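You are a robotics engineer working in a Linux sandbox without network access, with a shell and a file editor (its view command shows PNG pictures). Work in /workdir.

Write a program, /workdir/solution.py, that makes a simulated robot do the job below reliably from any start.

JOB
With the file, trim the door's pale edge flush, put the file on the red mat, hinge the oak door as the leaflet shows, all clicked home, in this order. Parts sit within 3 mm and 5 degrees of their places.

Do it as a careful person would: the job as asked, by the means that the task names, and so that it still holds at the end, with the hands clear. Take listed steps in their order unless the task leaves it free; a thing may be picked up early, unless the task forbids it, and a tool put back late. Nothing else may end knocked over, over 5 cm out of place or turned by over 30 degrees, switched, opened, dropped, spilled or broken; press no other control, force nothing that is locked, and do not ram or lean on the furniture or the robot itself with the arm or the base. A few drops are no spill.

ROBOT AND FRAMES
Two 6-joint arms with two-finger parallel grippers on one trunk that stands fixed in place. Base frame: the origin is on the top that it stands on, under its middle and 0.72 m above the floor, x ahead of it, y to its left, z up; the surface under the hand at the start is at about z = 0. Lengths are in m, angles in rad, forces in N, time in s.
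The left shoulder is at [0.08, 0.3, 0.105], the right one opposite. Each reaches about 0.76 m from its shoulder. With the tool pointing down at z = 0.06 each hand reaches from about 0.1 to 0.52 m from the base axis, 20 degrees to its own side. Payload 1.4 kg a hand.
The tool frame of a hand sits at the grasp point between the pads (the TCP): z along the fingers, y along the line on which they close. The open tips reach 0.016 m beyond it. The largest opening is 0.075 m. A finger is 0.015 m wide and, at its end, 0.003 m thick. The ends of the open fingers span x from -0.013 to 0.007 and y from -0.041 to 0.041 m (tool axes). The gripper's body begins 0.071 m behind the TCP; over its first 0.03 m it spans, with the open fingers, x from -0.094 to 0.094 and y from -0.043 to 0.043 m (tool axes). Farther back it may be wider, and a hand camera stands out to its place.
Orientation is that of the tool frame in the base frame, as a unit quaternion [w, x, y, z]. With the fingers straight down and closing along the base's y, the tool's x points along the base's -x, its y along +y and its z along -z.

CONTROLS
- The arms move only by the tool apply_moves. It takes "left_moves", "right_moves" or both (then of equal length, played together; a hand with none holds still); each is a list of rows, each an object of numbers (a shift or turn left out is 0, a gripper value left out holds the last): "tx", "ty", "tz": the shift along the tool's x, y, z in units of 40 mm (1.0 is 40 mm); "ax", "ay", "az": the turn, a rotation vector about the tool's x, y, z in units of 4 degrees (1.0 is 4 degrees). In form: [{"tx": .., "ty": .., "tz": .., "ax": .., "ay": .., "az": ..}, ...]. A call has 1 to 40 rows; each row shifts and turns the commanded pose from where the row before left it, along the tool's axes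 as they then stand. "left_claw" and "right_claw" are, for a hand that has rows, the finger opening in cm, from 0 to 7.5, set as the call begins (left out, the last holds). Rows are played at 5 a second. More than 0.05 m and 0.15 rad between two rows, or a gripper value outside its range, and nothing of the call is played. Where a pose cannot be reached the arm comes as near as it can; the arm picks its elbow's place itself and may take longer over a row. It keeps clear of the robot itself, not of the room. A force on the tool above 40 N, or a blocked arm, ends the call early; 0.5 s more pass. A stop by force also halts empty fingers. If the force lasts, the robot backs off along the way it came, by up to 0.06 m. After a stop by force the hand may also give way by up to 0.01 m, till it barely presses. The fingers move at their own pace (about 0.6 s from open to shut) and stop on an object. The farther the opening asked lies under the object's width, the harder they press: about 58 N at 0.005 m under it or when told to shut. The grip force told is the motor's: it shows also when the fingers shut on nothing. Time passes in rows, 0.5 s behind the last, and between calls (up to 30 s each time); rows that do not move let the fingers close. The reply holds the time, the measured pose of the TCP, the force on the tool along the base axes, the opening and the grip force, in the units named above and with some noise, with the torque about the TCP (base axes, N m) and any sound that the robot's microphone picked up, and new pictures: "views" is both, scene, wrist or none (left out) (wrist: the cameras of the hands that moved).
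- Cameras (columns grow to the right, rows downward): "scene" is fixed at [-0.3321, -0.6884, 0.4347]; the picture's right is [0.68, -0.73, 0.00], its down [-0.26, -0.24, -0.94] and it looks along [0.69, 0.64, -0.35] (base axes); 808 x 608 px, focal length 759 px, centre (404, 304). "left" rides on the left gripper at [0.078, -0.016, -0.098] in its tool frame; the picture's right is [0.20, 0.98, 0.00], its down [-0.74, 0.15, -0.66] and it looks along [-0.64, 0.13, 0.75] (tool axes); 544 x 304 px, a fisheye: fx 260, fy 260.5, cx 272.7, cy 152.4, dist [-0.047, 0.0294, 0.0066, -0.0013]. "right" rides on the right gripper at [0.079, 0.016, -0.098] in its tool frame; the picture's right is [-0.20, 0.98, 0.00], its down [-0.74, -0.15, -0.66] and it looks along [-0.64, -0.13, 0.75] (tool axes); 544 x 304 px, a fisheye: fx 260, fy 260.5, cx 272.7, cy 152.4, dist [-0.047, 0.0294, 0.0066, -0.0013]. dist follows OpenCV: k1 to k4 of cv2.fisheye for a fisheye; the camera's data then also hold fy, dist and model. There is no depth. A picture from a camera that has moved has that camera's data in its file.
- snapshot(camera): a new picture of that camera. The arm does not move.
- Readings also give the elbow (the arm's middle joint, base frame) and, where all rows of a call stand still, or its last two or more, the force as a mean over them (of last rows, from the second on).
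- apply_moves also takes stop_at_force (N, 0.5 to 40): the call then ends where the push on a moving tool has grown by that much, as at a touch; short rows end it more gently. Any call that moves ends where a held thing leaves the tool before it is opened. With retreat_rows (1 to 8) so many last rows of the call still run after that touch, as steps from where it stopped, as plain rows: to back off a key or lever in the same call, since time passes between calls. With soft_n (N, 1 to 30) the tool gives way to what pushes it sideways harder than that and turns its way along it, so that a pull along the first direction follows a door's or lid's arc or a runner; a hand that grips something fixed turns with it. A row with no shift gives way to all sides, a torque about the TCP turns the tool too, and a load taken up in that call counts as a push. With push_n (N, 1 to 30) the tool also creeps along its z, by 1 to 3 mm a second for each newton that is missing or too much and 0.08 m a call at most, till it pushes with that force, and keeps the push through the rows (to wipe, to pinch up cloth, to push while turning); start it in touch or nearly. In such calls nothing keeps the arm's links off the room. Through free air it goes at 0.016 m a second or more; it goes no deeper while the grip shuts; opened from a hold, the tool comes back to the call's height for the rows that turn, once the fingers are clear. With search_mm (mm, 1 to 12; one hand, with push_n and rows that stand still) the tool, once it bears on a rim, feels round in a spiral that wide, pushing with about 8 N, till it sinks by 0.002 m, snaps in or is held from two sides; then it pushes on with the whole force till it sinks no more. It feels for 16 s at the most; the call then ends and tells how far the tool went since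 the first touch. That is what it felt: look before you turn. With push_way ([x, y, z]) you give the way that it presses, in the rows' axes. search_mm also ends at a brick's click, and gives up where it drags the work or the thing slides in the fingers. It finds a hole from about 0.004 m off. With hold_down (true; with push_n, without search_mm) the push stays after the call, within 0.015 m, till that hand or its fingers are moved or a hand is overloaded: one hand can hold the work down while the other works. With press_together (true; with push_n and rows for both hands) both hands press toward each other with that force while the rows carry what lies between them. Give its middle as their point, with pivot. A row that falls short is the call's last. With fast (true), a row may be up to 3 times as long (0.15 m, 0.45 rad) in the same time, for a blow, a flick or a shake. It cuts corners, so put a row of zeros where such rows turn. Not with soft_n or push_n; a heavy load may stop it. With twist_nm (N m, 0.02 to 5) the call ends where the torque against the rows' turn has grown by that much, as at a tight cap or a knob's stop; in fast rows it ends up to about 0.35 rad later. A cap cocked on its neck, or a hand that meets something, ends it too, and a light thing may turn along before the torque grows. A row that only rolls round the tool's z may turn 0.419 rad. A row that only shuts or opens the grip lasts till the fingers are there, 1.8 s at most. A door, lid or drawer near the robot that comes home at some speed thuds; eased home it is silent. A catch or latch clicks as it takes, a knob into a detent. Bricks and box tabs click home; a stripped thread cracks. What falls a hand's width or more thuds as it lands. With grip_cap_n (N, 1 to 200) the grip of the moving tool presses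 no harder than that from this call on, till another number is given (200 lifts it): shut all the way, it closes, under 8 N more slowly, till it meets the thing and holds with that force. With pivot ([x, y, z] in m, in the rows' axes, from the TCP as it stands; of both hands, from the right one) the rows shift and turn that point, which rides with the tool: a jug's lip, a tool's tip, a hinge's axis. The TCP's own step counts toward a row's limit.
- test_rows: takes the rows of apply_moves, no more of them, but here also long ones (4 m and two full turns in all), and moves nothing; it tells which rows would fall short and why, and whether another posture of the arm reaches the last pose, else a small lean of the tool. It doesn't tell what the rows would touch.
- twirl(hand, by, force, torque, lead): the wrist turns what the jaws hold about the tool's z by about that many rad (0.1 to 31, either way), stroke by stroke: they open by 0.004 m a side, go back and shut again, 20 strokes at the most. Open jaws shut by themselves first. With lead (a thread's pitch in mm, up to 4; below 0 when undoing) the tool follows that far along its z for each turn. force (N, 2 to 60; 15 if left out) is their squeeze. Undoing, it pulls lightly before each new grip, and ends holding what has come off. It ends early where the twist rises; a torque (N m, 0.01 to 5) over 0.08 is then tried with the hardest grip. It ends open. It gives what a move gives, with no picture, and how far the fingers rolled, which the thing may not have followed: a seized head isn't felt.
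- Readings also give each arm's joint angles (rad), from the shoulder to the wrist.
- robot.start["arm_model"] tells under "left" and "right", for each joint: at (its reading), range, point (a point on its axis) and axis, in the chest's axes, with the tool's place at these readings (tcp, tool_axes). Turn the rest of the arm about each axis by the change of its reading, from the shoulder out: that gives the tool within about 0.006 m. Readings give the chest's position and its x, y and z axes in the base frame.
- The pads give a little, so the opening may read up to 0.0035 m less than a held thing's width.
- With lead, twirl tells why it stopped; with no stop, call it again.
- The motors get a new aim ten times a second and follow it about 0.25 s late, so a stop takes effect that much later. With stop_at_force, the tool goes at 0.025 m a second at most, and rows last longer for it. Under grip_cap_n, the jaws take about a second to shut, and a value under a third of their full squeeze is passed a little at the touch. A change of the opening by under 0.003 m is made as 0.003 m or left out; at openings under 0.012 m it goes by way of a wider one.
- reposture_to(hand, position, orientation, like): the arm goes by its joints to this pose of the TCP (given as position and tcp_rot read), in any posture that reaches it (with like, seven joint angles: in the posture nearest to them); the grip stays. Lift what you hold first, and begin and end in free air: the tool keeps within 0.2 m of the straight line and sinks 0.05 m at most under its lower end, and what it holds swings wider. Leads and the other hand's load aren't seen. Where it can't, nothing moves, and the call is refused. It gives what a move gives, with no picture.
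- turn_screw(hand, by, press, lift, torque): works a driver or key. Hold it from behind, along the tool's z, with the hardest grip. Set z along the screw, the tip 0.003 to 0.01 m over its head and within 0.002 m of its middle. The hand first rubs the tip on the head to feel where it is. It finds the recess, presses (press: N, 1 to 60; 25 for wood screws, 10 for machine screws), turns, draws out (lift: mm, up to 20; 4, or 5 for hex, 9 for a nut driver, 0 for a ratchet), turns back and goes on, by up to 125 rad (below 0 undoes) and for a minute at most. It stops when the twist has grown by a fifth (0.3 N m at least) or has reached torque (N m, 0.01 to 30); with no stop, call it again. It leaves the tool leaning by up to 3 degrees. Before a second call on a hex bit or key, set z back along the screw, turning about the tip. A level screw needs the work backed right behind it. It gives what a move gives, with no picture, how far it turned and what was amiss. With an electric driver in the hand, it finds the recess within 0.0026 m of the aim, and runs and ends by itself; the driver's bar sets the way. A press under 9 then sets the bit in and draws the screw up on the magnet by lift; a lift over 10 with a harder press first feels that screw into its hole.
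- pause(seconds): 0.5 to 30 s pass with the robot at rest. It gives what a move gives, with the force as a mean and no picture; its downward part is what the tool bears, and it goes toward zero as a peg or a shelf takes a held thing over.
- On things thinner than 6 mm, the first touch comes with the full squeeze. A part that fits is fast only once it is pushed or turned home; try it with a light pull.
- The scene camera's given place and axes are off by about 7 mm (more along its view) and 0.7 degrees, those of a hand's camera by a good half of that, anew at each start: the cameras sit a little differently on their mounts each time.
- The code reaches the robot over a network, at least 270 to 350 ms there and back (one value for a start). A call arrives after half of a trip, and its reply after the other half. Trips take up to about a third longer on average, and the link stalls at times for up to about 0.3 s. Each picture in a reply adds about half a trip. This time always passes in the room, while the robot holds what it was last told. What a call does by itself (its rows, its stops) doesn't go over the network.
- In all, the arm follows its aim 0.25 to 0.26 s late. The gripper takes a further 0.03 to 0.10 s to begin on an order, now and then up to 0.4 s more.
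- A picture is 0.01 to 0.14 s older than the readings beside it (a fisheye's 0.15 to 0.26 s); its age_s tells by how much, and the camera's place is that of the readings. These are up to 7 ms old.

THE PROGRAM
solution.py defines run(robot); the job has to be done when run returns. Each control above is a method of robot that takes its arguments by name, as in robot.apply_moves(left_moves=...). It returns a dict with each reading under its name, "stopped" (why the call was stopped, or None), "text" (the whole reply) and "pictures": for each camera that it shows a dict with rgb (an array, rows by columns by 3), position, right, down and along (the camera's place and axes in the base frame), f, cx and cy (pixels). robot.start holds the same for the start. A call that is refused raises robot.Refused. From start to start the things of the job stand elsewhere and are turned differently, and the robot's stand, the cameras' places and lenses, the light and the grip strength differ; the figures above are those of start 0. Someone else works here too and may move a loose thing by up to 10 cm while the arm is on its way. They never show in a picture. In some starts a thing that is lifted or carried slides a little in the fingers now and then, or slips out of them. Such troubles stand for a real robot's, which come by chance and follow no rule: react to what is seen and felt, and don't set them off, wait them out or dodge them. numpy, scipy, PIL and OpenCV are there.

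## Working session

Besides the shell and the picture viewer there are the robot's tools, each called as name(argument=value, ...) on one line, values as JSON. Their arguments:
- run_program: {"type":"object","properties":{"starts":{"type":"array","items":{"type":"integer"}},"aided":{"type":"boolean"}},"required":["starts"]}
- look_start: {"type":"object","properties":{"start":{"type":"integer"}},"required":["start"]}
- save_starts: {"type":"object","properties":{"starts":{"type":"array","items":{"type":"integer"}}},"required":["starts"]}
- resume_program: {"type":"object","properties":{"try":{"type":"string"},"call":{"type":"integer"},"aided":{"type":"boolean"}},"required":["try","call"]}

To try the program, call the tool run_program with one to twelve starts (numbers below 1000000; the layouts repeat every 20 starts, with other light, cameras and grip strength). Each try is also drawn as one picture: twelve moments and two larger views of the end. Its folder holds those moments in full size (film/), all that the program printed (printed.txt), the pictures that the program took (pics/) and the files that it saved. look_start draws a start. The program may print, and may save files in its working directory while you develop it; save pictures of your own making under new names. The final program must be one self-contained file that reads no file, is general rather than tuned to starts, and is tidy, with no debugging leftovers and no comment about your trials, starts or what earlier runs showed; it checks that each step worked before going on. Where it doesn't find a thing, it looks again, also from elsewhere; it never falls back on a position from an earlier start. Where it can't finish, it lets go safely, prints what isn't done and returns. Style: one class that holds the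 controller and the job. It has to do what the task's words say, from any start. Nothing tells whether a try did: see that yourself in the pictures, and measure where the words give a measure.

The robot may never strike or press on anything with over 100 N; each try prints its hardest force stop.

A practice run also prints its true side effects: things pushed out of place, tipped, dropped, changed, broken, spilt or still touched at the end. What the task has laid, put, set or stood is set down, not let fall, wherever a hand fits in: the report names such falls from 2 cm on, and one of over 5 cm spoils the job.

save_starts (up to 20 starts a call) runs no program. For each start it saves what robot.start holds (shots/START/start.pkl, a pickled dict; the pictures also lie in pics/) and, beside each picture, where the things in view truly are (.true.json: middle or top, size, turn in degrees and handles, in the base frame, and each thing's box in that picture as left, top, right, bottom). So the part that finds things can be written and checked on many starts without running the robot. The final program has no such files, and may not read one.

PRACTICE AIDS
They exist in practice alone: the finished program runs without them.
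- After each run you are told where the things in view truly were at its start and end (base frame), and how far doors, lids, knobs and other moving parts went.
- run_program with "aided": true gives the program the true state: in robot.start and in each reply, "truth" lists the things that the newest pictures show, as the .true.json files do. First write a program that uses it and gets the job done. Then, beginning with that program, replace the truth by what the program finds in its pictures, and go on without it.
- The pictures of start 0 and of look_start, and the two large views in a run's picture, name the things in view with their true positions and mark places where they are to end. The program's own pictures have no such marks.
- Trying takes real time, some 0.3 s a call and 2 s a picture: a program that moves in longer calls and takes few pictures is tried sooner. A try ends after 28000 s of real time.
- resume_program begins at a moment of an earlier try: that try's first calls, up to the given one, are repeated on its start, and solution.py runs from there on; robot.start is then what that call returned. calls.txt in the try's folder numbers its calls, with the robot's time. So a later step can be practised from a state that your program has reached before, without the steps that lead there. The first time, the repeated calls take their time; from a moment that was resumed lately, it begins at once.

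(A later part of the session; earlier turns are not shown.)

View /workdir/pics/m0.png

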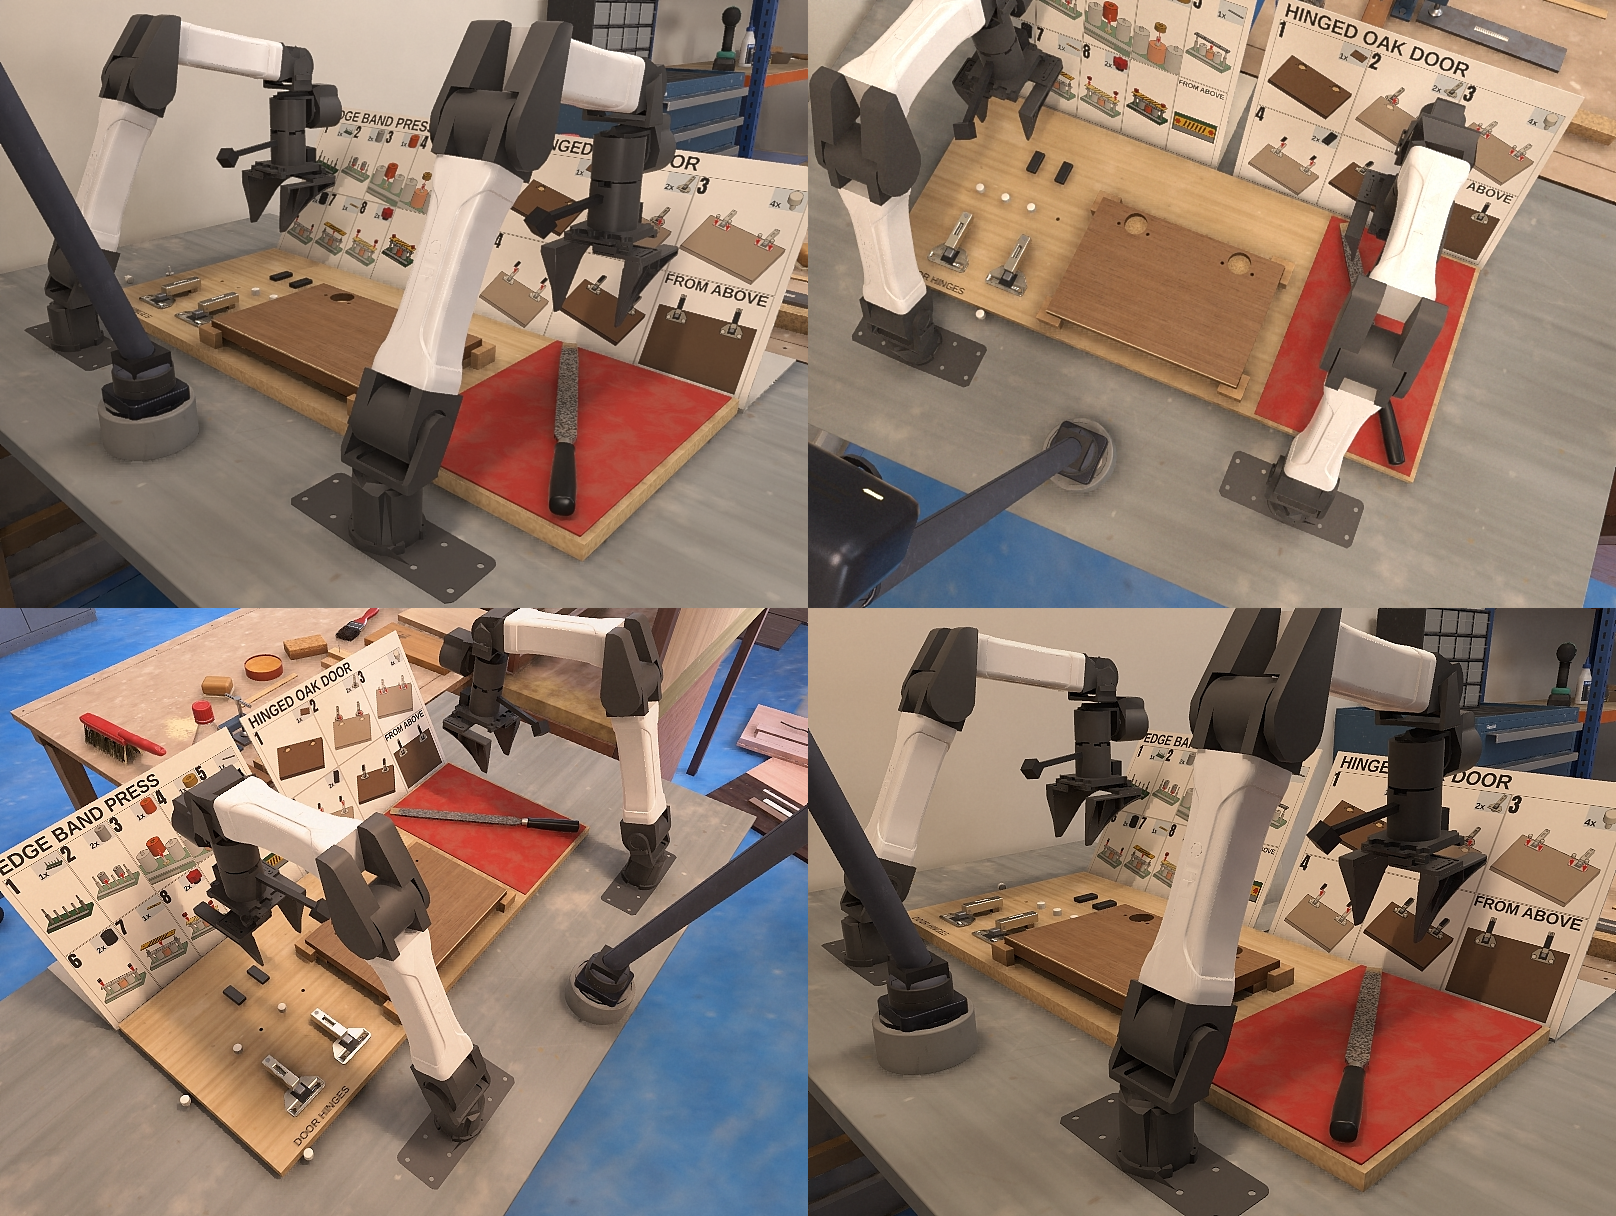

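```bash
cd /workdir; python3 -c "
import json
for s in range(15,20):
    things={}
    allt=[]
    for c in ['scene','left','right']:
        for t in json.load(open(f'shots/{s}/pics/000_{c}.true.json'))['things']:
            k=(t['name'],tuple(t.get('centre',t.get('top'))))
            if k not in things: things[k]=t
    print('--- start',s, json.load(open(f'shots/{s}/pics/000_scene.json'))['position'])
    for k,t in sorted(things.items()):
        if 'leaflet' in k[0] or 'mat' in k[0]: continue
        print('  ',k[0],k[1],t['yaw'],t.get('tilt'),t.get('foot_top_z'))
"
```

```text
--- start 15 [-0.2297, -1.1234, 1.2838]
   arm cover (0.444, 0.265, 0.019) -90.0 0 [0.012, 0.026]
   arm cover (0.444, 0.315, 0.019) -90.0 0 [0.012, 0.026]
   cup hinge (0.275, 0.265, 0.023) -90.0 0 [0.007, 0.04]
   cup hinge (0.275, 0.365, 0.023) -90.0 0 [0.007, 0.04]
   door job board (0.369, 0.03, 0.021) -90.0 0 [0.0, 0.041]
   expanding pin (0.305, 0.518, 0.006) -164.0 91 [-0.002, 0.015]
   expanding pin (0.369, 0.24, 0.017) -90.0 0 [0.006, 0.028]
   expanding pin (0.369, 0.285, 0.017) -90.0 0 [0.006, 0.028]
   file (0.369, -0.275, 0.028) 30.0 1 [0.013, 0.044]
   small oak door (0.319, 0.03, 0.041) -90.0 0 [0.032, 0.05]
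--- start 16 [0.1143, -0.4951, 0.9377]
   arm cover (0.177, 0.333, 0.009) -158.0 90 [0.0, 0.017]
   arm cover (0.375, 0.48, 0.009) -91.0 90 [0.0, 0.017]
   cup hinge (0.275, 0.265, 0.023) -90.0 0 [0.007, 0.04]
   cup hinge (0.275, 0.365, 0.023) -90.0 0 [0.007, 0.04]
   door job board (0.369, 0.03, 0.021) -90.0 0 [0.0, 0.041]
   expanding pin (0.187, 0.407, 0.011) -59.0 0 [0.0, 0.022]
   expanding pin (0.328, 0.463, 0.017) -35.0 4 [0.005, 0.028]
   expanding pin (0.369, 0.24, 0.017) -90.0 0 [0.006, 0.028]
   expanding pin (0.369, 0.33, 0.017) -90.0 0 [0.006, 0.028]
   file (0.369, -0.275, 0.028) 30.0 1 [0.013, 0.044]
   small oak door (0.319, 0.03, 0.041) -90.0 0 [0.032, 0.05]
--- start 17 [-0.5383, -1.0514, 0.5291]
   arm cover (0.183, 0.238, 0.006) 0.0 41 [-0.004, 0.017]
   arm cover (0.317, 0.376, 0.006) 106.0 41 [-0.004, 0.017]
   cup hinge (0.275, 0.165, 0.023) -90.0 0 [0.007, 0.04]
   cup hinge (0.275, 0.265, 0.023) -90.0 0 [0.007, 0.04]
   door job board (0.369, -0.07, 0.021) -90.0 0 [0.0, 0.041]
   expanding pin (0.145, 0.139, 0.006) 106.0 91 [-0.001, 0.014]
   expanding pin (0.369, 0.185, 0.017) -90.0 0 [0.006, 0.028]
   expanding pin (0.369, 0.23, 0.017) -90.0 0 [0.006, 0.028]
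   expanding pin (0.369, 0.275, 0.017) -90.0 0 [0.006, 0.028]
   file (0.369, -0.375, 0.028) 30.0 1 [0.013, 0.044]
   small oak door (0.319, -0.07, 0.041) -90.0 0 [0.032, 0.05]
--- start 18 [0.0905, -0.0589, 1.1196]
   arm cover (0.444, 0.215, 0.019) -90.0 0 [0.012, 0.026]
   arm cover (0.444, 0.265, 0.019) -90.0 0 [0.012, 0.026]
   cup hinge (0.275, 0.215, 0.023) -90.0 0 [0.007, 0.04]
   cup hinge (0.275, 0.315, 0.023) -90.0 0 [0.007, 0.04]
   door job board (0.369, -0.02, 0.021) -90.0 0 [0.0, 0.041]
   expanding pin (0.355, 0.426, 0.006) 177.0 91 [-0.001, 0.014]
   expanding pin (0.369, 0.19, 0.017) -90.0 0 [0.006, 0.028]
   expanding pin (0.369, 0.235, 0.017) -90.0 0 [0.006, 0.028]
   expanding pin (0.369, 0.28, 0.017) -90.0 0 [0.006, 0.028]
   file (0.369, -0.325, 0.028) 30.0 1 [0.013, 0.044]
   small oak door (0.319, -0.02, 0.041) -90.0 0 [0.032, 0.05]
--- start 19 [-0.0961, -0.1552, 1.1085]
   arm cover (0.172, 0.123, 0.006) 159.0 41 [-0.004, 0.017]
   arm cover (0.444, 0.215, 0.019) -90.0 0 [0.012, 0.026]
   cup hinge (0.275, 0.165, 0.023) -90.0 0 [0.007, 0.04]
   cup hinge (0.275, 0.265, 0.023) -90.0 0 [0.007, 0.04]
   door job board (0.369, -0.07, 0.021) -90.0 0 [0.0, 0.041]
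   expanding pin (0.183, 0.277, 0.011) 21.0 0 [0.0, 0.022]
   expanding pin (0.291, 0.369, 0.011) -46.0 0 [0.0, 0.022]
   expanding pin (0.322, 0.422, 0.006) -169.0 91 [-0.001, 0.014]
   expanding pin (0.369, 0.14, 0.017) -90.0 0 [0.006, 0.028]
   file (0.369, -0.375, 0.028) 30.0 1 [0.013, 0.044]
   small oak door (0.319, -0.07, 0.041) -90.0 0 [0.032, 0.05]
```

View /workdir/pics/m1.png

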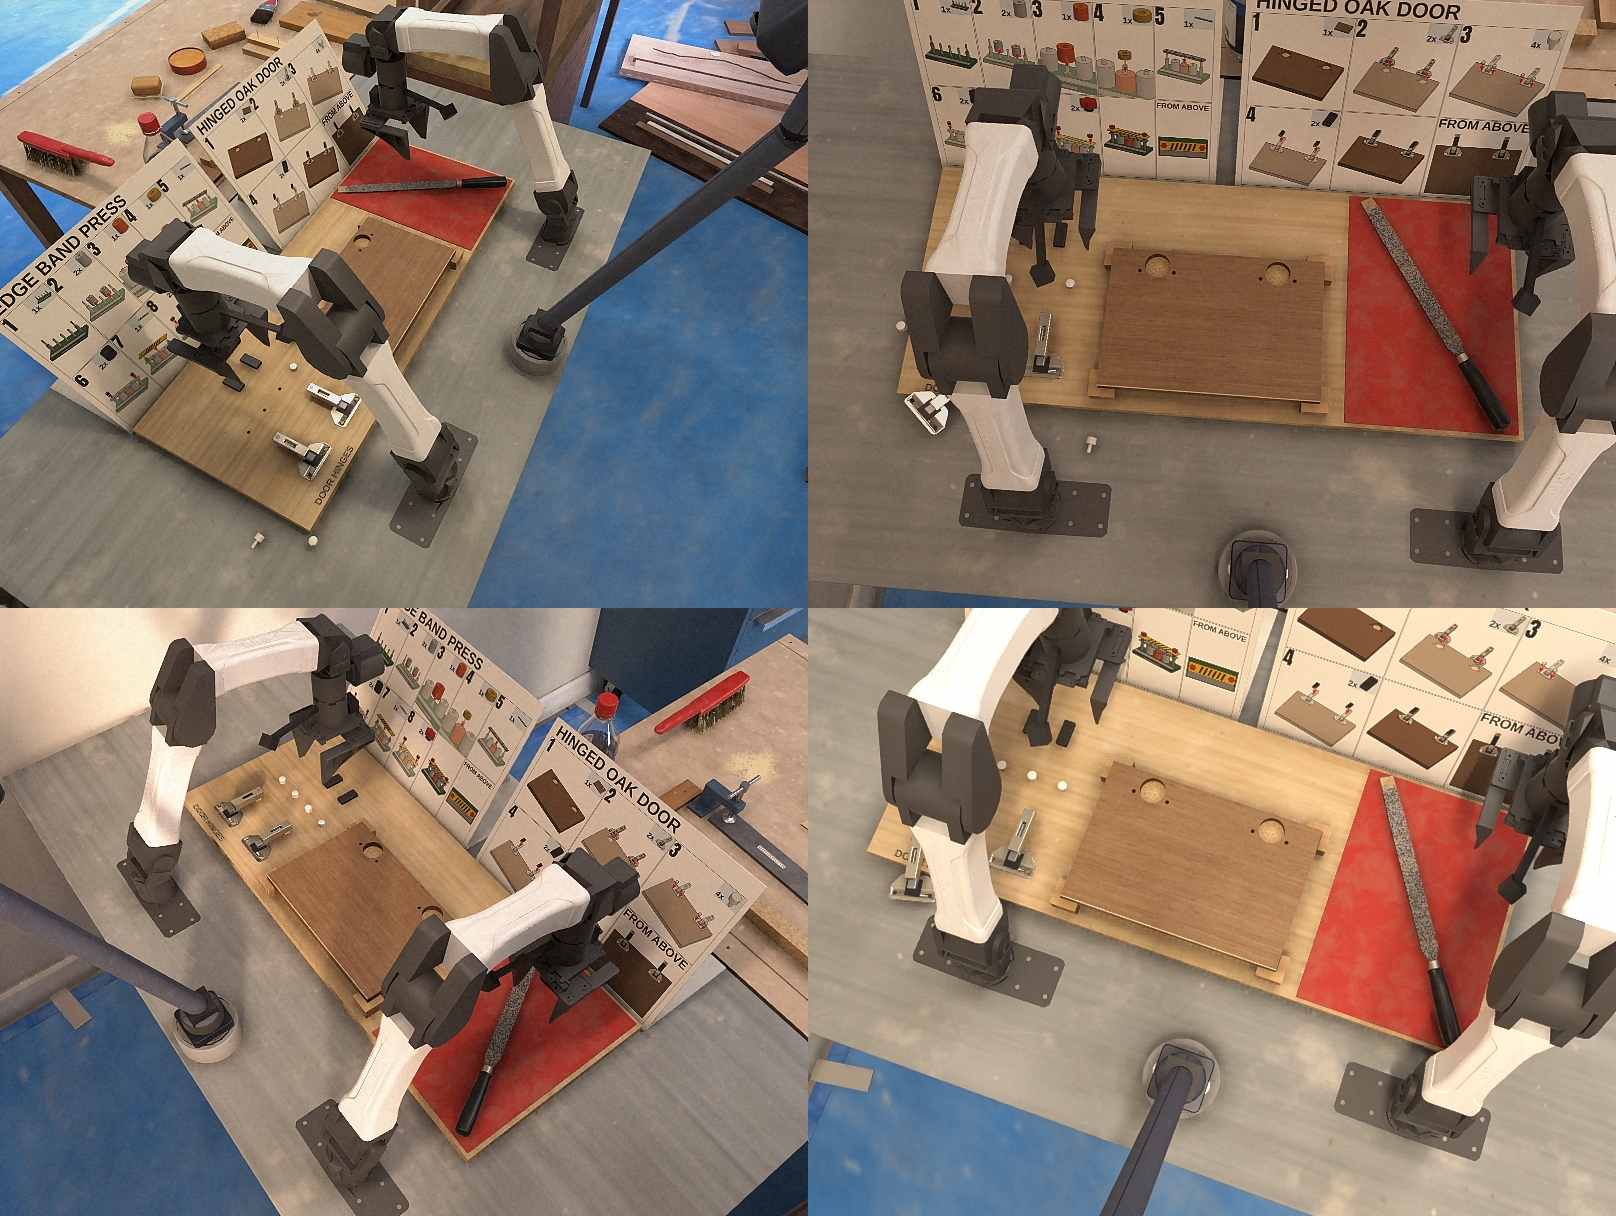

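View /workdir/pics/m2.png

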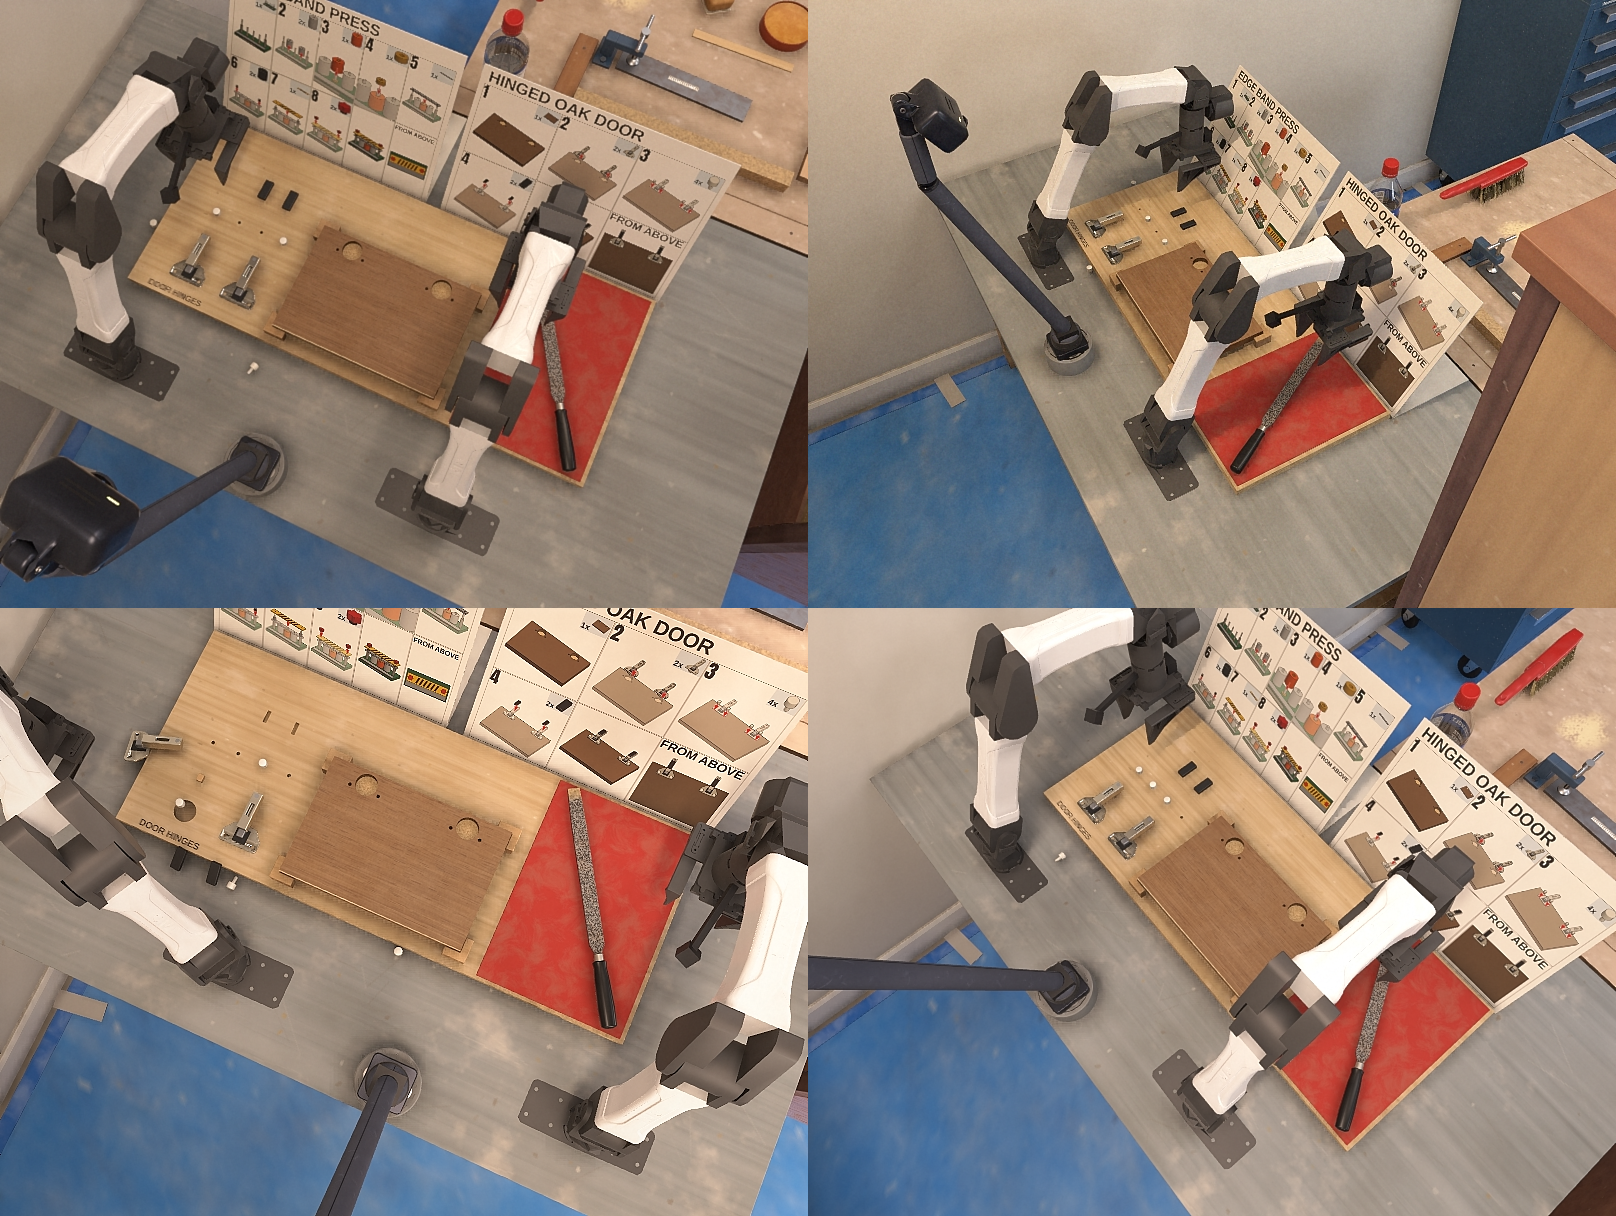

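View /workdir/pics/m3.png

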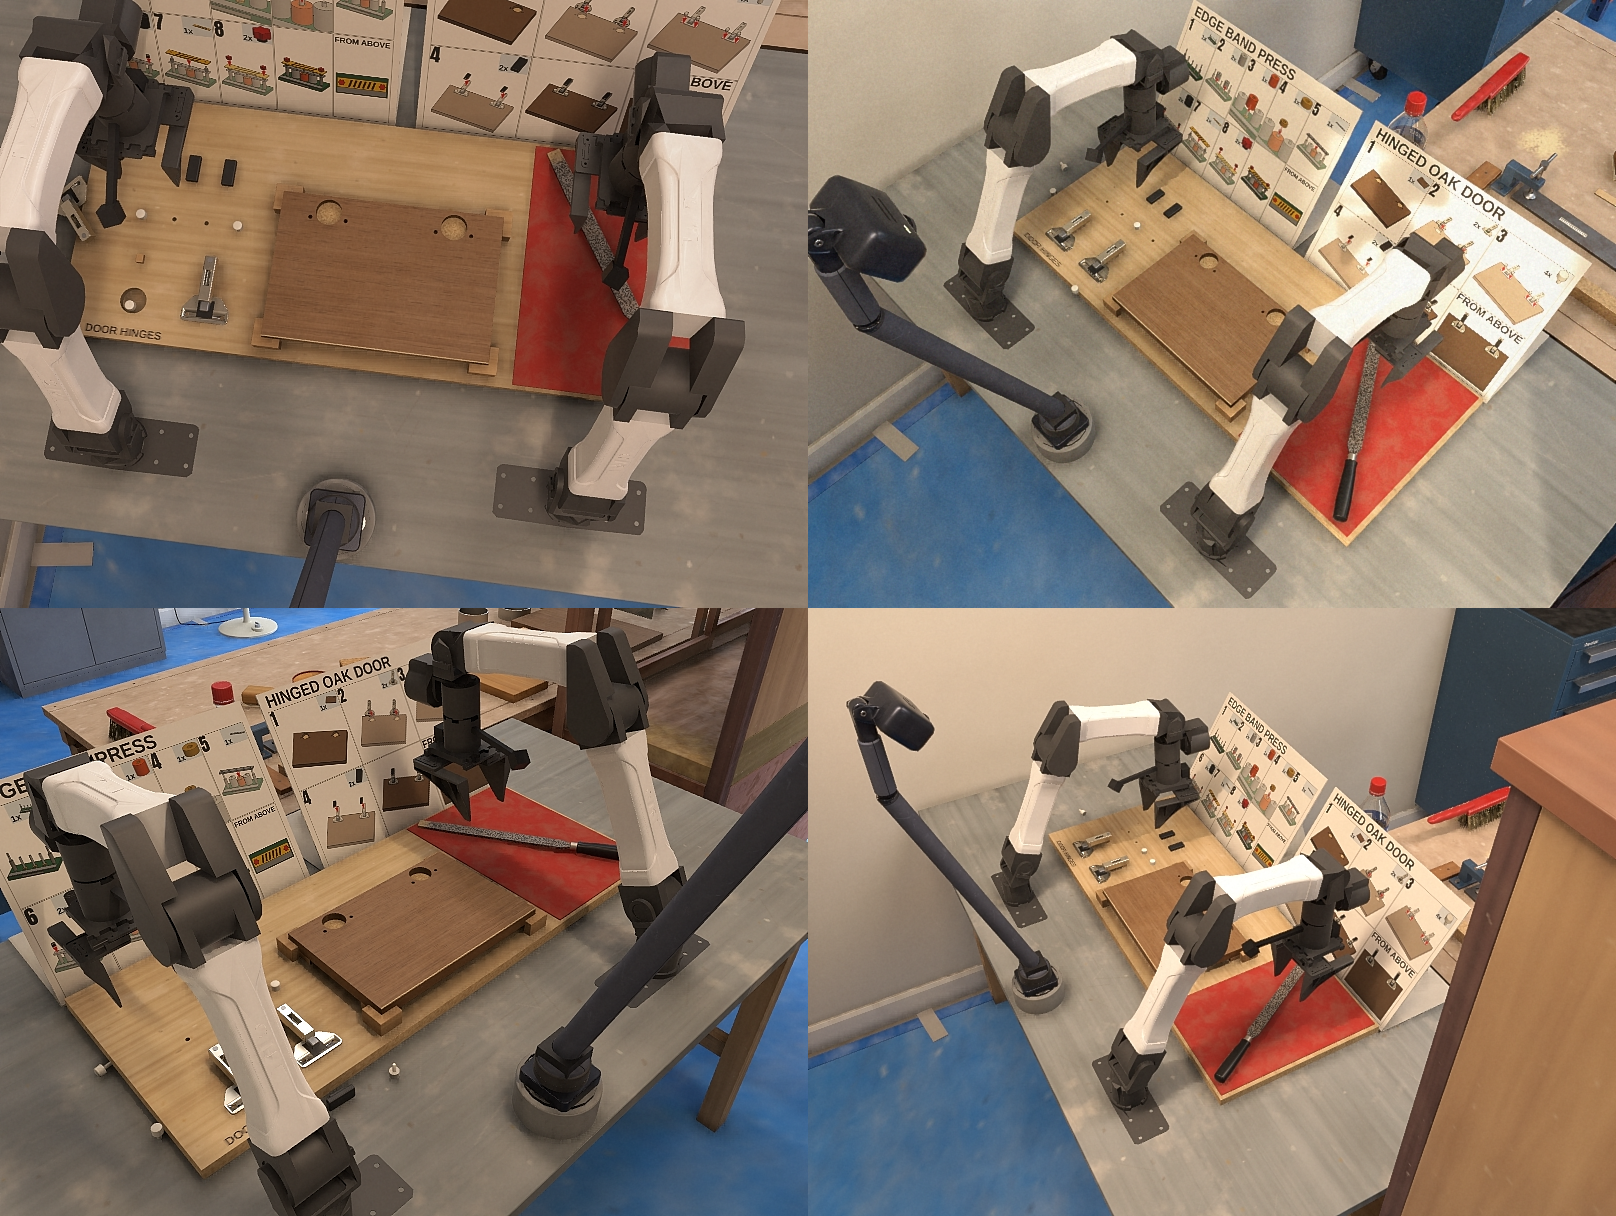

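```bash
mkdir -p /workdir/dev && cd /workdir && cat > solution.py <<'EOF'
import numpy as np, pickle, os, sys
from scipy.spatial.transform import Rotation as Rot
def qR(q): return Rot.from_quat([q[1],q[2],q[3],q[0]]).as_matrix()
def Rq(R):
    q=Rot.from_matrix(R).as_quat(); return [float(q[3]),float(q[0]),float(q[1]),float(q[2])]
DOWN=np.diag([-1.,1,-1])
def ori(yaw=0,pitch=0,roll=0):
    return Rot.from_euler('z',yaw,degrees=True).as_matrix()@Rot.from_euler('y',-pitch,degrees=True).as_matrix()@Rot.from_euler('x',roll,degrees=True).as_matrix()@DOWN
class C:
    def __init__(s,robot):
        s.r=robot; s.last=robot.start
        s.cmd={h:(np.array(robot.start[h+'_position']),qR(robot.start[h+'_tcp_rot'])) for h in('left','right')}
        s.log=[]
    def go(s,h,p,R,views='wrist',**k):
        p0,R0=s.cmd[h]; p=np.array(p,float)
        rv=Rot.from_matrix(R0.T@R).as_rotvec()
        n=int(max(1,np.ceil(np.linalg.norm(p-p0)/0.03),np.ceil(np.linalg.norm(rv)/0.12)))
        rows=[]
        for i in range(n):
            Ri=R0@Rot.from_rotvec(rv*i/n).as_matrix()
            t=Ri.T@(p-p0)/n/0.04; a=np.degrees(rv/n)/4
            rows.append(dict(tx=t[0],ty=t[1],tz=t[2],ax=a[0],ay=a[1],az=a[2]))
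        rows+=[{},{}]
        out=s.r.apply_moves(**{h+'_moves':rows},views=views,**k)
        s.cmd[h]=(p,R)
        m=np.array(out[h+'_position']); Rm=qR(out[h+'_tcp_rot'])
        print(h,'cmd',p.round(4),'err',((m-p)*1000).round(1),np.degrees(Rot.from_matrix(Rm@R.T).as_rotvec()).round(1),out['stopped'],out[h+'_force'],out[h+'_joint angles'])
        s.log.append(out)
        return out
def run(robot):
    print(os.getcwd(), os.listdir('.'), os.path.exists('/workdir/dev'), [m for m in dir(robot) if not m.startswith('_')])
    c=C(robot)
    o=c.go('right',[0.42,-0.25,0.2],ori(0,25)); print(o['text'])
    c.go('right',[0.45,-0.15,0.22],ori(0,35))
    c.go('right',[0.45,-0.33,0.22],ori(0,35))
    c.go('right',[0.45,-0.15,0.12],ori(0,35))
    c.go('right',[0.45,-0.33,0.12],ori(0,35))
    c.go('right',[0.30,-0.2,0.15],ori(0,0))
    c.go('right',[0.22,-0.4,0.1],ori(30,0))
    c.go('right',[0.19,-0.12,0.09],ori(45,0))
    c.go('right',[0.22,-0.1,0.08],ori(90,0))
    c.go('right',[0.33,-0.1,0.09],ori(0,0))
    c.go('right',[0.33,-0.3,0.15],ori(0,0),views='none')
    c.go('left',[0.39,0.24,0.06],ori(0,0))
    c.go('left',[0.31,0.22,0.06],ori(0,0))
    c.go('left',[0.23,0.22,0.08],ori(0,0))
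    c.go('left',[0.23,0.215,0.07],ori(-80,0))
    c.go('left',[0.23,0.315,0.07],ori(80,0))
    c.go('left',[0.23,0.46,0.05],ori(45,0))
    c.go('left',[0.23,0.3,0.15],ori(0,0),views='none')
    c.go('left',[0.33,0.06,0.09],ori(0,0))
    c.go('left',[0.33,0.06,0.2],ori(0,-20))
    pickle.dump(c.log,open('log.pkl','wb'))
EOF
```

```text
(no output)
```

run_program(starts=[0], aided=true)

```text
start 0: the program ran to its end; ended at 58 s after 20 calls; force stops 0; side effects: none; picture: runs/002_start0/film.png
truly, at the start (base frame, m): file middle [0.319, -0.325, 0.028], turned 30.0 degrees; small oak door middle [0.269, -0.02, 0.041], turned -90.0 degrees; red mat top [0.319, -0.325, 0.021], turned -90.0 degrees; cup hinge middle [0.225, 0.215, 0.023], turned -90.0 degrees; cup hinge middle [0.225, 0.315, 0.023], turned -90.0 degrees; expanding pin middle [0.319, 0.19, 0.017], turned -90.0 degrees; expanding pin middle [0.319, 0.235, 0.017], turned -90.0 degrees; arm cover middle [0.394, 0.215, 0.019], turned -90.0 degrees; expanding pin middle [0.293, 0.443, 0.011], turned -4.0 degrees; expanding pin middle [0.233, 0.477, 0.006], turned 176.0 degrees; arm cover middle [0.394, 0.265, 0.019], turned -90.0 degrees; hinge leaflet middle [0.594, -0.245, 0.133], turned -90.0 degrees; press leaflet middle [0.594, 0.205, 0.133], turned -90.0 degrees; door job board middle [0.319, -0.02, 0.021], turned -90.0 degrees; rough pine batten middle [0.81, -0.382, 0.014], turned 90.0 degrees
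truly, at the end (base frame, m): file middle [0.319, -0.325, 0.028], turned 30.0 degrees; small oak door middle [0.269, -0.02, 0.041], turned -90.0 degrees; red mat top [0.319, -0.325, 0.021], turned -90.0 degrees; cup hinge middle [0.225, 0.215, 0.023], turned -90.0 degrees; cup hinge middle [0.225, 0.315, 0.023], turned -90.0 degrees; expanding pin middle [0.319, 0.19, 0.017], turned -90.0 degrees; expanding pin middle [0.319, 0.235, 0.017], turned -90.0 degrees; arm cover middle [0.394, 0.215, 0.019], turned -90.0 degrees; expanding pin middle [0.293, 0.443, 0.011], turned -4.0 degrees; expanding pin middle [0.233, 0.477, 0.006], turned 176.0 degrees; arm cover middle [0.394, 0.265, 0.019], turned -90.0 degrees; door job board middle [0.319, -0.02, 0.021], turned -90.0 degrees; hinge leaflet middle [0.594, -0.245, 0.133], turned -90.0 degrees; press leaflet middle [0.594, 0.205, 0.133], turned -90.0 degrees; white spirit bottle middle [0.76, -0.04, 0.122], turned 70.0 degrees
 1.234, 1.105, 1.806, 0.351]
right cmd [ 0.45 -0.33  0.22] err [ 0.2  0.  -2.1] [-0.4  0.6 -0.1] None [1.0, -0.7, 0.6] [-0.086, 0.117, 0.0, 1.396, 1.03, 1.529, -0.073]
right cmd [ 0.45 -0.15  0.12] err [-1.   0.9  5.1] [ 0.2 -0.3  0.6] None [0.3, 0.4, -0.2] [0.428, 0.188, 0.0, 1.686, 0.693, 1.805, 0.349]
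right cmd [ 0.45 -0.33  0.12] err [-0.1 -1.1 -1.6] [-0.4  0.6 -0.1] None [0.8, -0.4, 0.6] [-0.089, 0.079, 0.0, 1.838, 0.625, 1.527, -0.077]
right cmd [ 0.3  -0.2   0.15] err [-1.2 -1.9 -1.1] [-0.3 -0.2  0.3] None [-0.6, -0.8, -0.9] [0.337, 0.106, 0.0, 1.618, 1.415, 1.576, 0.332]
right cmd [ 0.22 -0.4   0.1 ] err [ 0.4  0.  -0.1] [-0.4  0.2  0.1] None [1.1, 0.1, -0.4] [-0.367, -0.22, 0.0, 2.121, 1.243, 1.578, -0.892]
right cmd [ 0.19 -0.12  0.09] err [-0.9 -3.7 -1.2] [-0.   0.4  0.1] None [-0.9, -1.0, 0.0] [0.911, -0.023, 0.0, 1.993, 1.176, 1.566, 0.124]
right cmd [ 0.22 -0.1   0.08] err [-1.6 -2.8  0.4] [-0.2  0.2 -0.6] None [-0.4, -0.2, -1.2] [0.988, 0.086, 0.0, 1.915, 1.147, 1.569, -0.572]
right cmd [ 0.33 -0.1   0.09] err [-1.4  0.5  1.1] [ 0.  -0.3  0.6] None [0.2, -0.1, 0.8] [0.572, 0.382, 0.0, 1.499, 1.253, 1.574, 0.564]
right cmd [ 0.33 -0.3   0.15] err [-0.5 -1.  -4.4] [-0.6  0.8 -0.1] None [-0.4, -0.3, -0.5] [0.002, 0.173, 0.0, 1.559, 1.424, 1.581, 0.003]
left cmd [0.39 0.24 0.06] err [ 0.8  0.6 -0.2] [-0.3  0.3  0. ] None [1.1, 0.1, -0.7] [0.155, 0.438, 0.0, 1.548, 1.159, 1.566, 0.155]
left cmd [0.31 0.22 0.06] err [ 0.5 -0.1 -1.6] [-0.3  0.8  0.1] None [1.0, 0.4, 0.4] [0.262, 0.171, 0.0, 1.909, 1.073, 1.562, 0.262]
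left cmd [0.23 0.22 0.08] err [ 1.3 -1.  -0.7] [-0.5  0.3  0. ] None [0.3, -0.1, 0.1] [0.353, -0.143, 0.0, 2.14, 1.145, 1.562, 0.353]
left cmd [0.23  0.215 0.07 ] err [ 0.3 -0.5  1. ] [0.1 0.1 0.3] None [0.7, -0.4, 0.3] [0.625, -0.176, 0.0, 2.203, 1.117, 1.571, -0.766]
left cmd [0.23  0.315 0.07 ] err [1.7 0.5 1.1] [ 0.2 -0.3 -0.6] None [0.1, 0.1, 0.3] [-0.314, -0.307, 0.0, 2.299, 1.147, 1.573, 1.073]
left cmd [0.23 0.46 0.05] err [-1.1 -2.1  0.9] [0.1 0.4 0.2] None [-0.2, -0.7, -0.7] [-0.754, 0.059, 0.0, 2.063, 1.021, 1.574, 0.033]
left cmd [0.23 0.3  0.15] err [-0.1 -1.4 -1.4] [-0.5  0.5 -0.1] None [-0.1, -0.4, -0.8] [0.002, -0.211, 0.0, 1.922, 1.44, 1.564, 0.002]
left cmd [0.33 0.06 0.09] err [-1.1 -0.2  2.3] [-0.8  0.1  0. ] None [-1.9, 1.7, 0.1] [0.649, 0.475, 0.0, 1.365, 1.295, 1.559, 0.649]
left cmd [0.33 0.06 0.2 ] err [ -2.5   0.3 -75.5] [ -0.  -14.8  -0.1] None [-1.3, 0.9, -0.3] [0.634, 0.56, 0.0, 1.126, 1.529, 1.517, 0.63]
```

```bash
cd /workdir; ls runs/002_start0 runs/002_start0/pics | head -80; head -30 runs/002_start0/printed.txt | cut -c1-400; head -5 runs/002_start0/calls.txt | cut -c1-300
cat > dev/mont.py <<'EOF'
import sys
from PIL import Image, ImageDraw
def mont(files,out,cols=3,scale=1.0,rot=False):
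    ims=[Image.open(f).convert('RGB') for f in files]
    if rot: ims=[i.rotate(180) for i in ims]
    ims=[i.resize((int(i.width*scale),int(i.height*scale)),Image.LANCZOS) for i in ims]
    w=max(i.width for i in ims); h=max(i.height for i in ims)
    rows=(len(ims)+cols-1)//cols
    M=Image.new('RGB',(w*cols,h*rows))
    for k,(i,f) in enumerate(zip(ims,files)):
        ImageDraw.Draw(i).text((3,3),f.split('/')[-1],fill=(0,255,0))
        M.paste(i,((k%cols)*w,(k//cols)*h))
    M.save(out)
if __name__=='__main__':
    out,cols,scale,rot=sys.argv[1:5]
    mont(sys.argv[5:],out,int(cols),float(scale),rot=='1')
EOF
python3 dev/mont.py pics/a.png 2 1.6 1 $(ls runs/002_start0/pics/*right.png | sed -n 2,7p)
```

```text
runs/002_start0:
calls.txt
film
film.png
log.pkl
pics
printed.txt
solution.py

runs/002_start0/pics:
000_left.json
000_left.png
000_right.json
000_right.png
000_scene.json
000_scene.png
001_right.json
001_right.png
002_right.json
002_right.png
003_right.json
003_right.png
005_right.json
005_right.png
006_right.json
006_right.png
008_right.json
008_right.png
009_right.json
009_right.png
011_right.json
011_right.png
012_right.json
012_right.png
014_right.json
014_right.png
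017_left.json
017_left.png
018_left.json
018_left.png
019_left.json
019_left.png
021_left.json
021_left.png
022_left.json
022_left.png
024_left.json
024_left.png
027_left.json
027_left.png
028_left.json
028_left.png
/workdir/runs/002_start0 ['.link', 'solution.py', 'printed.txt', 'pics'] True ['Refused', 'start']
right cmd [ 0.42 -0.25  0.2 ] err [ 0.2  0.  -3.5] [0.1 0.8 0.1] None [0.6, 0.2, 0.9] [0.148, 0.164, 0.0, 1.372, 1.187, 1.63, 0.134]
time: 1.9
left_position: [0.3968, 0.2958, 0.1153]
left_tcp_rot: [-0.007, 0.0, 1.0, -0.003]
left_force: [0.1, -0.9, -0.5]
left_mean force: [-0.1, 0.12, -0.09]
left_ft_torque: [-0.03, -0.03, 0.01]
left_grip_width: 0.0749
left_gripper_force: 0.1
left_joint angles: [0.009, 0.44, 0.0, 1.328, 1.389, 1.564, 0.009]
left_elbow: [0.1919, 0.2991, 0.3439]
right_position: [0.4202, -0.25, 0.1965]
right_tcp_rot: [0.21, -0.001, 0.978, 0.001]
right_force: [0.6, 0.2, 0.9]
right_mean force: [1.17, 0.02, 0.99]
right_ft_torque: [-0.03, 0.02, 0.03]
right_grip_width: 0.0749
right_gripper_force: 0.0
right_joint angles: [0.148, 0.164, 0.0, 1.372, 1.187, 1.63, 0.134]
right_elbow: [0.1229, -0.2911, 0.3649]
right joints allow a turn about the tool's z of: [1.92, -2.269]
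chest position: [-0.0002, 0.0001, 0.105]
chest axes: [[1.0, 0.0, 0.0], [0.0, 1.0, 0.0], [0.0, 0.0, 1.0]]
right cmd [ 0.45 -0.15  0.22] err [-3.6 -0.3  0.1] [-0.1  0.3  0.4] None [-1.1, -0.1, -1.2] [0.428, 0.241, 0.0, 1.234, 1.105, 1.806, 0.351]
right cmd [ 0.45 -0.33  0.22] err [ 0.2  0.  -2.1] [-0.4  0.6 -0.1] None [1.0, -0.7, 0.6] [-0.086, 0.117, 0.0, 1.396, 1.03, 1.529, -0.073]
right cmd [ 0.45 -0.15  0.12] err [-1.   0.9  5.1] [ 0.2 -0.3  0.6] None [0.3, 0.4, -0.2] [0.428, 0.188, 0.0, 1.686, 0.693, 1.805, 0.349]
right cmd [ 0.45 -0.33  0.12] err [-0.1 -1.1 -1.6] [-0.4  0.6 -0.1] None [0.8, -0.4, 0.6] [-0.089, 0.079, 0.0, 1.838, 0.625, 1.527, -0.077]
right cmd [ 0.3  -0.2   0.15] err [-1.2 -1.9 -1.1] [-0.3 -0.2  0.3] None [-0.6, -0.8, -0.9] [0.337, 0.106, 0.0, 1.618, 1.415, 1.576, 0.332]
right cmd [ 0.22 -0.4   0.1 ] err [ 0.4  0.  -0.1] [-0.4  0.2  0.1] None [1.1, 0.1, -0.4] [-0.367, -0.22, 0.0, 2.121, 1.243, 1.578, -0.892]
1 1.9 s apply_moves
2 4.1 s apply_moves
3 6.9 s apply_moves
4 9.7 s apply_moves
5 12.5 s apply_moves
```

View /workdir/pics/a.png

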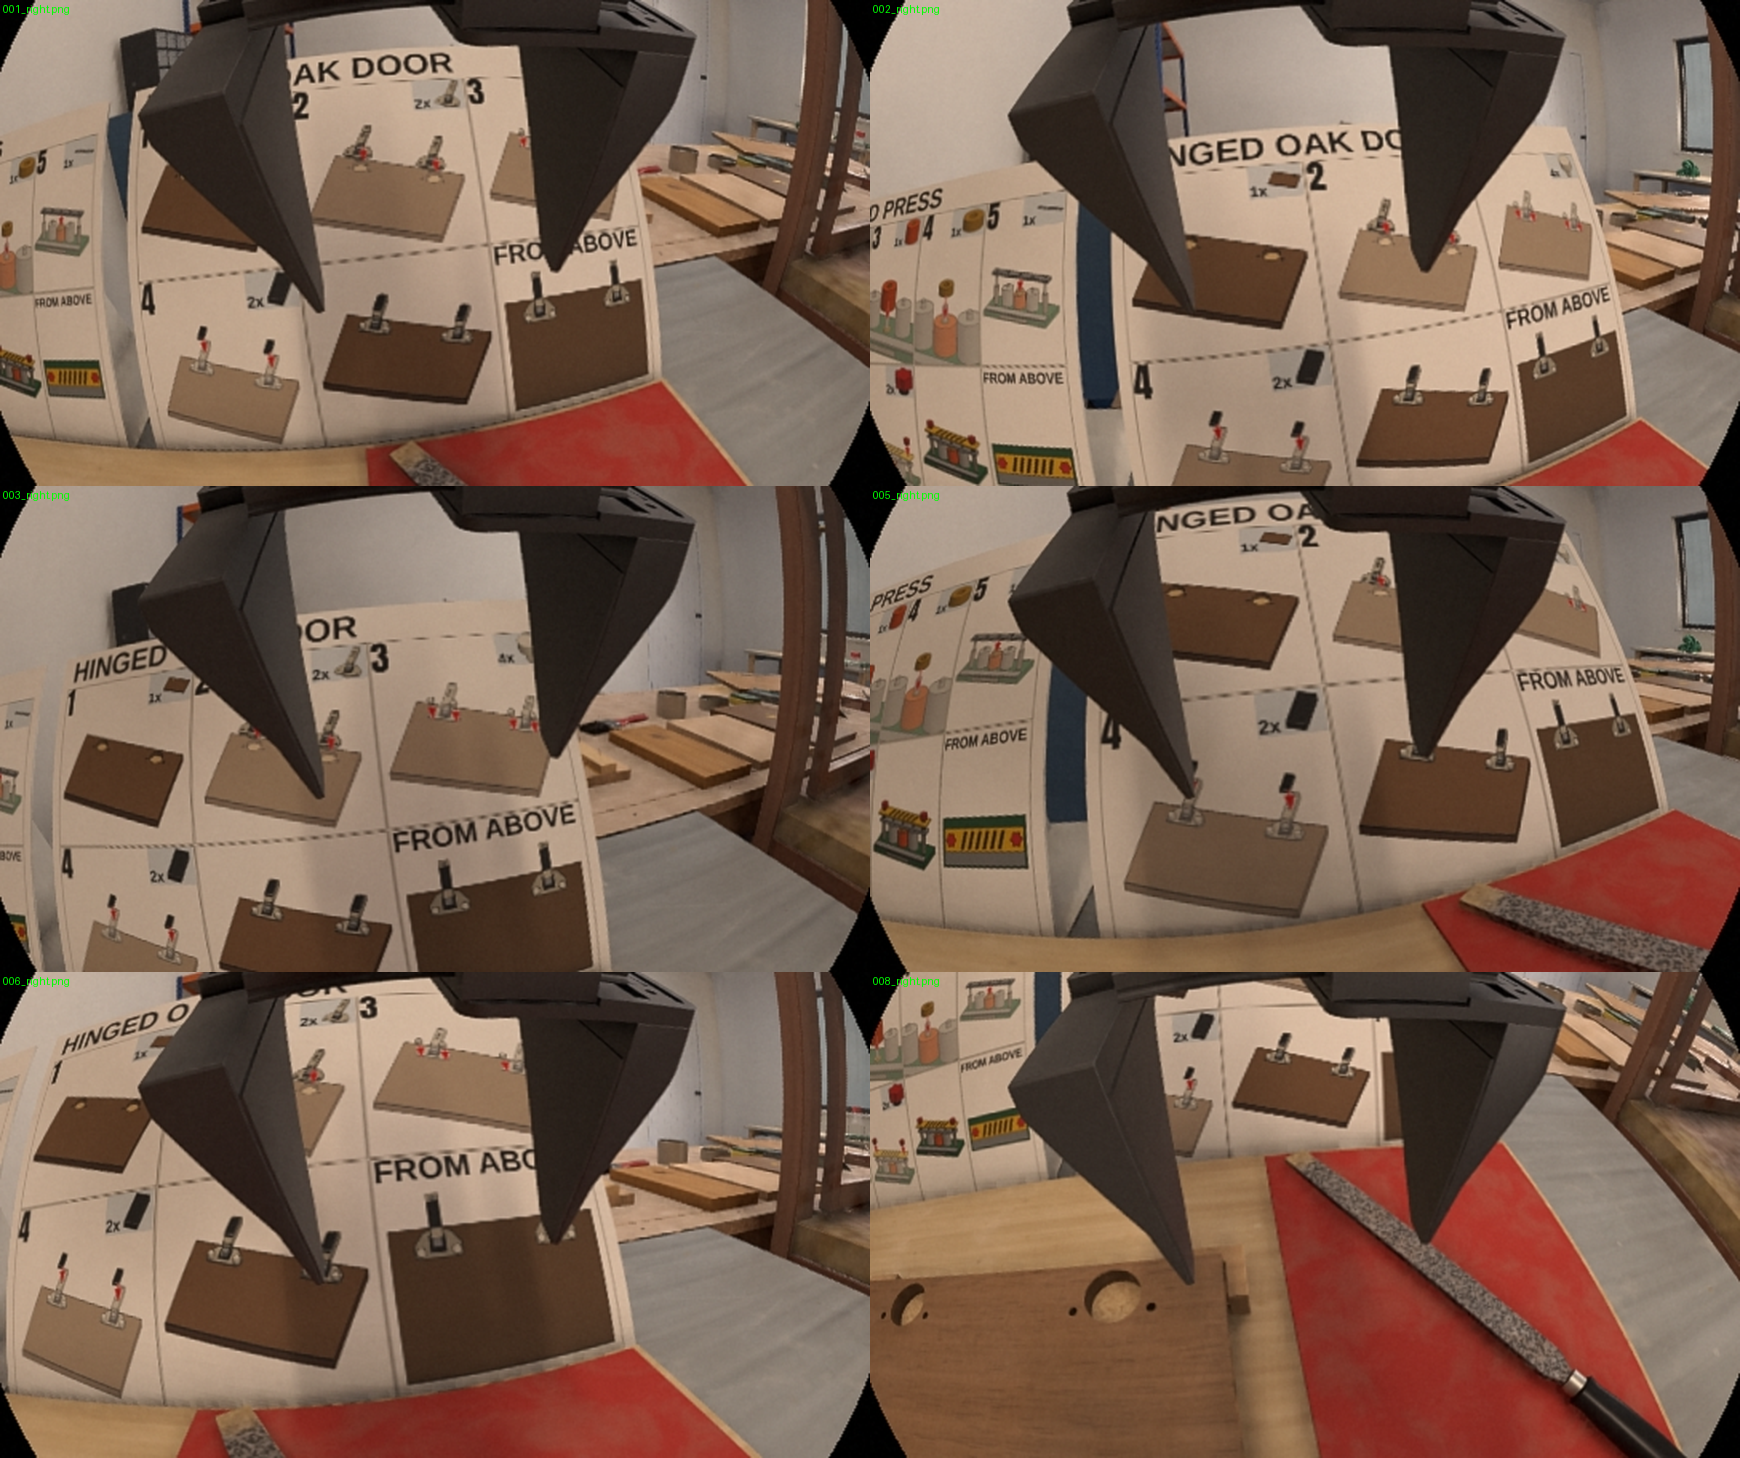

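```bash
cd /workdir; P=runs/002_start0/pics; python3 dev/mont.py pics/a.png 2 1.6 1 $P/009_right.png $P/011_right.png $P/012_right.png $P/014_right.png;  python3 dev/mont.py pics/b.png 2 1.6 1 $P/017_left.png $P/018_left.png $P/019_left.png $P/021_left.png $P/022_left.png $P/024_left.png
```

```text
(no output)
```

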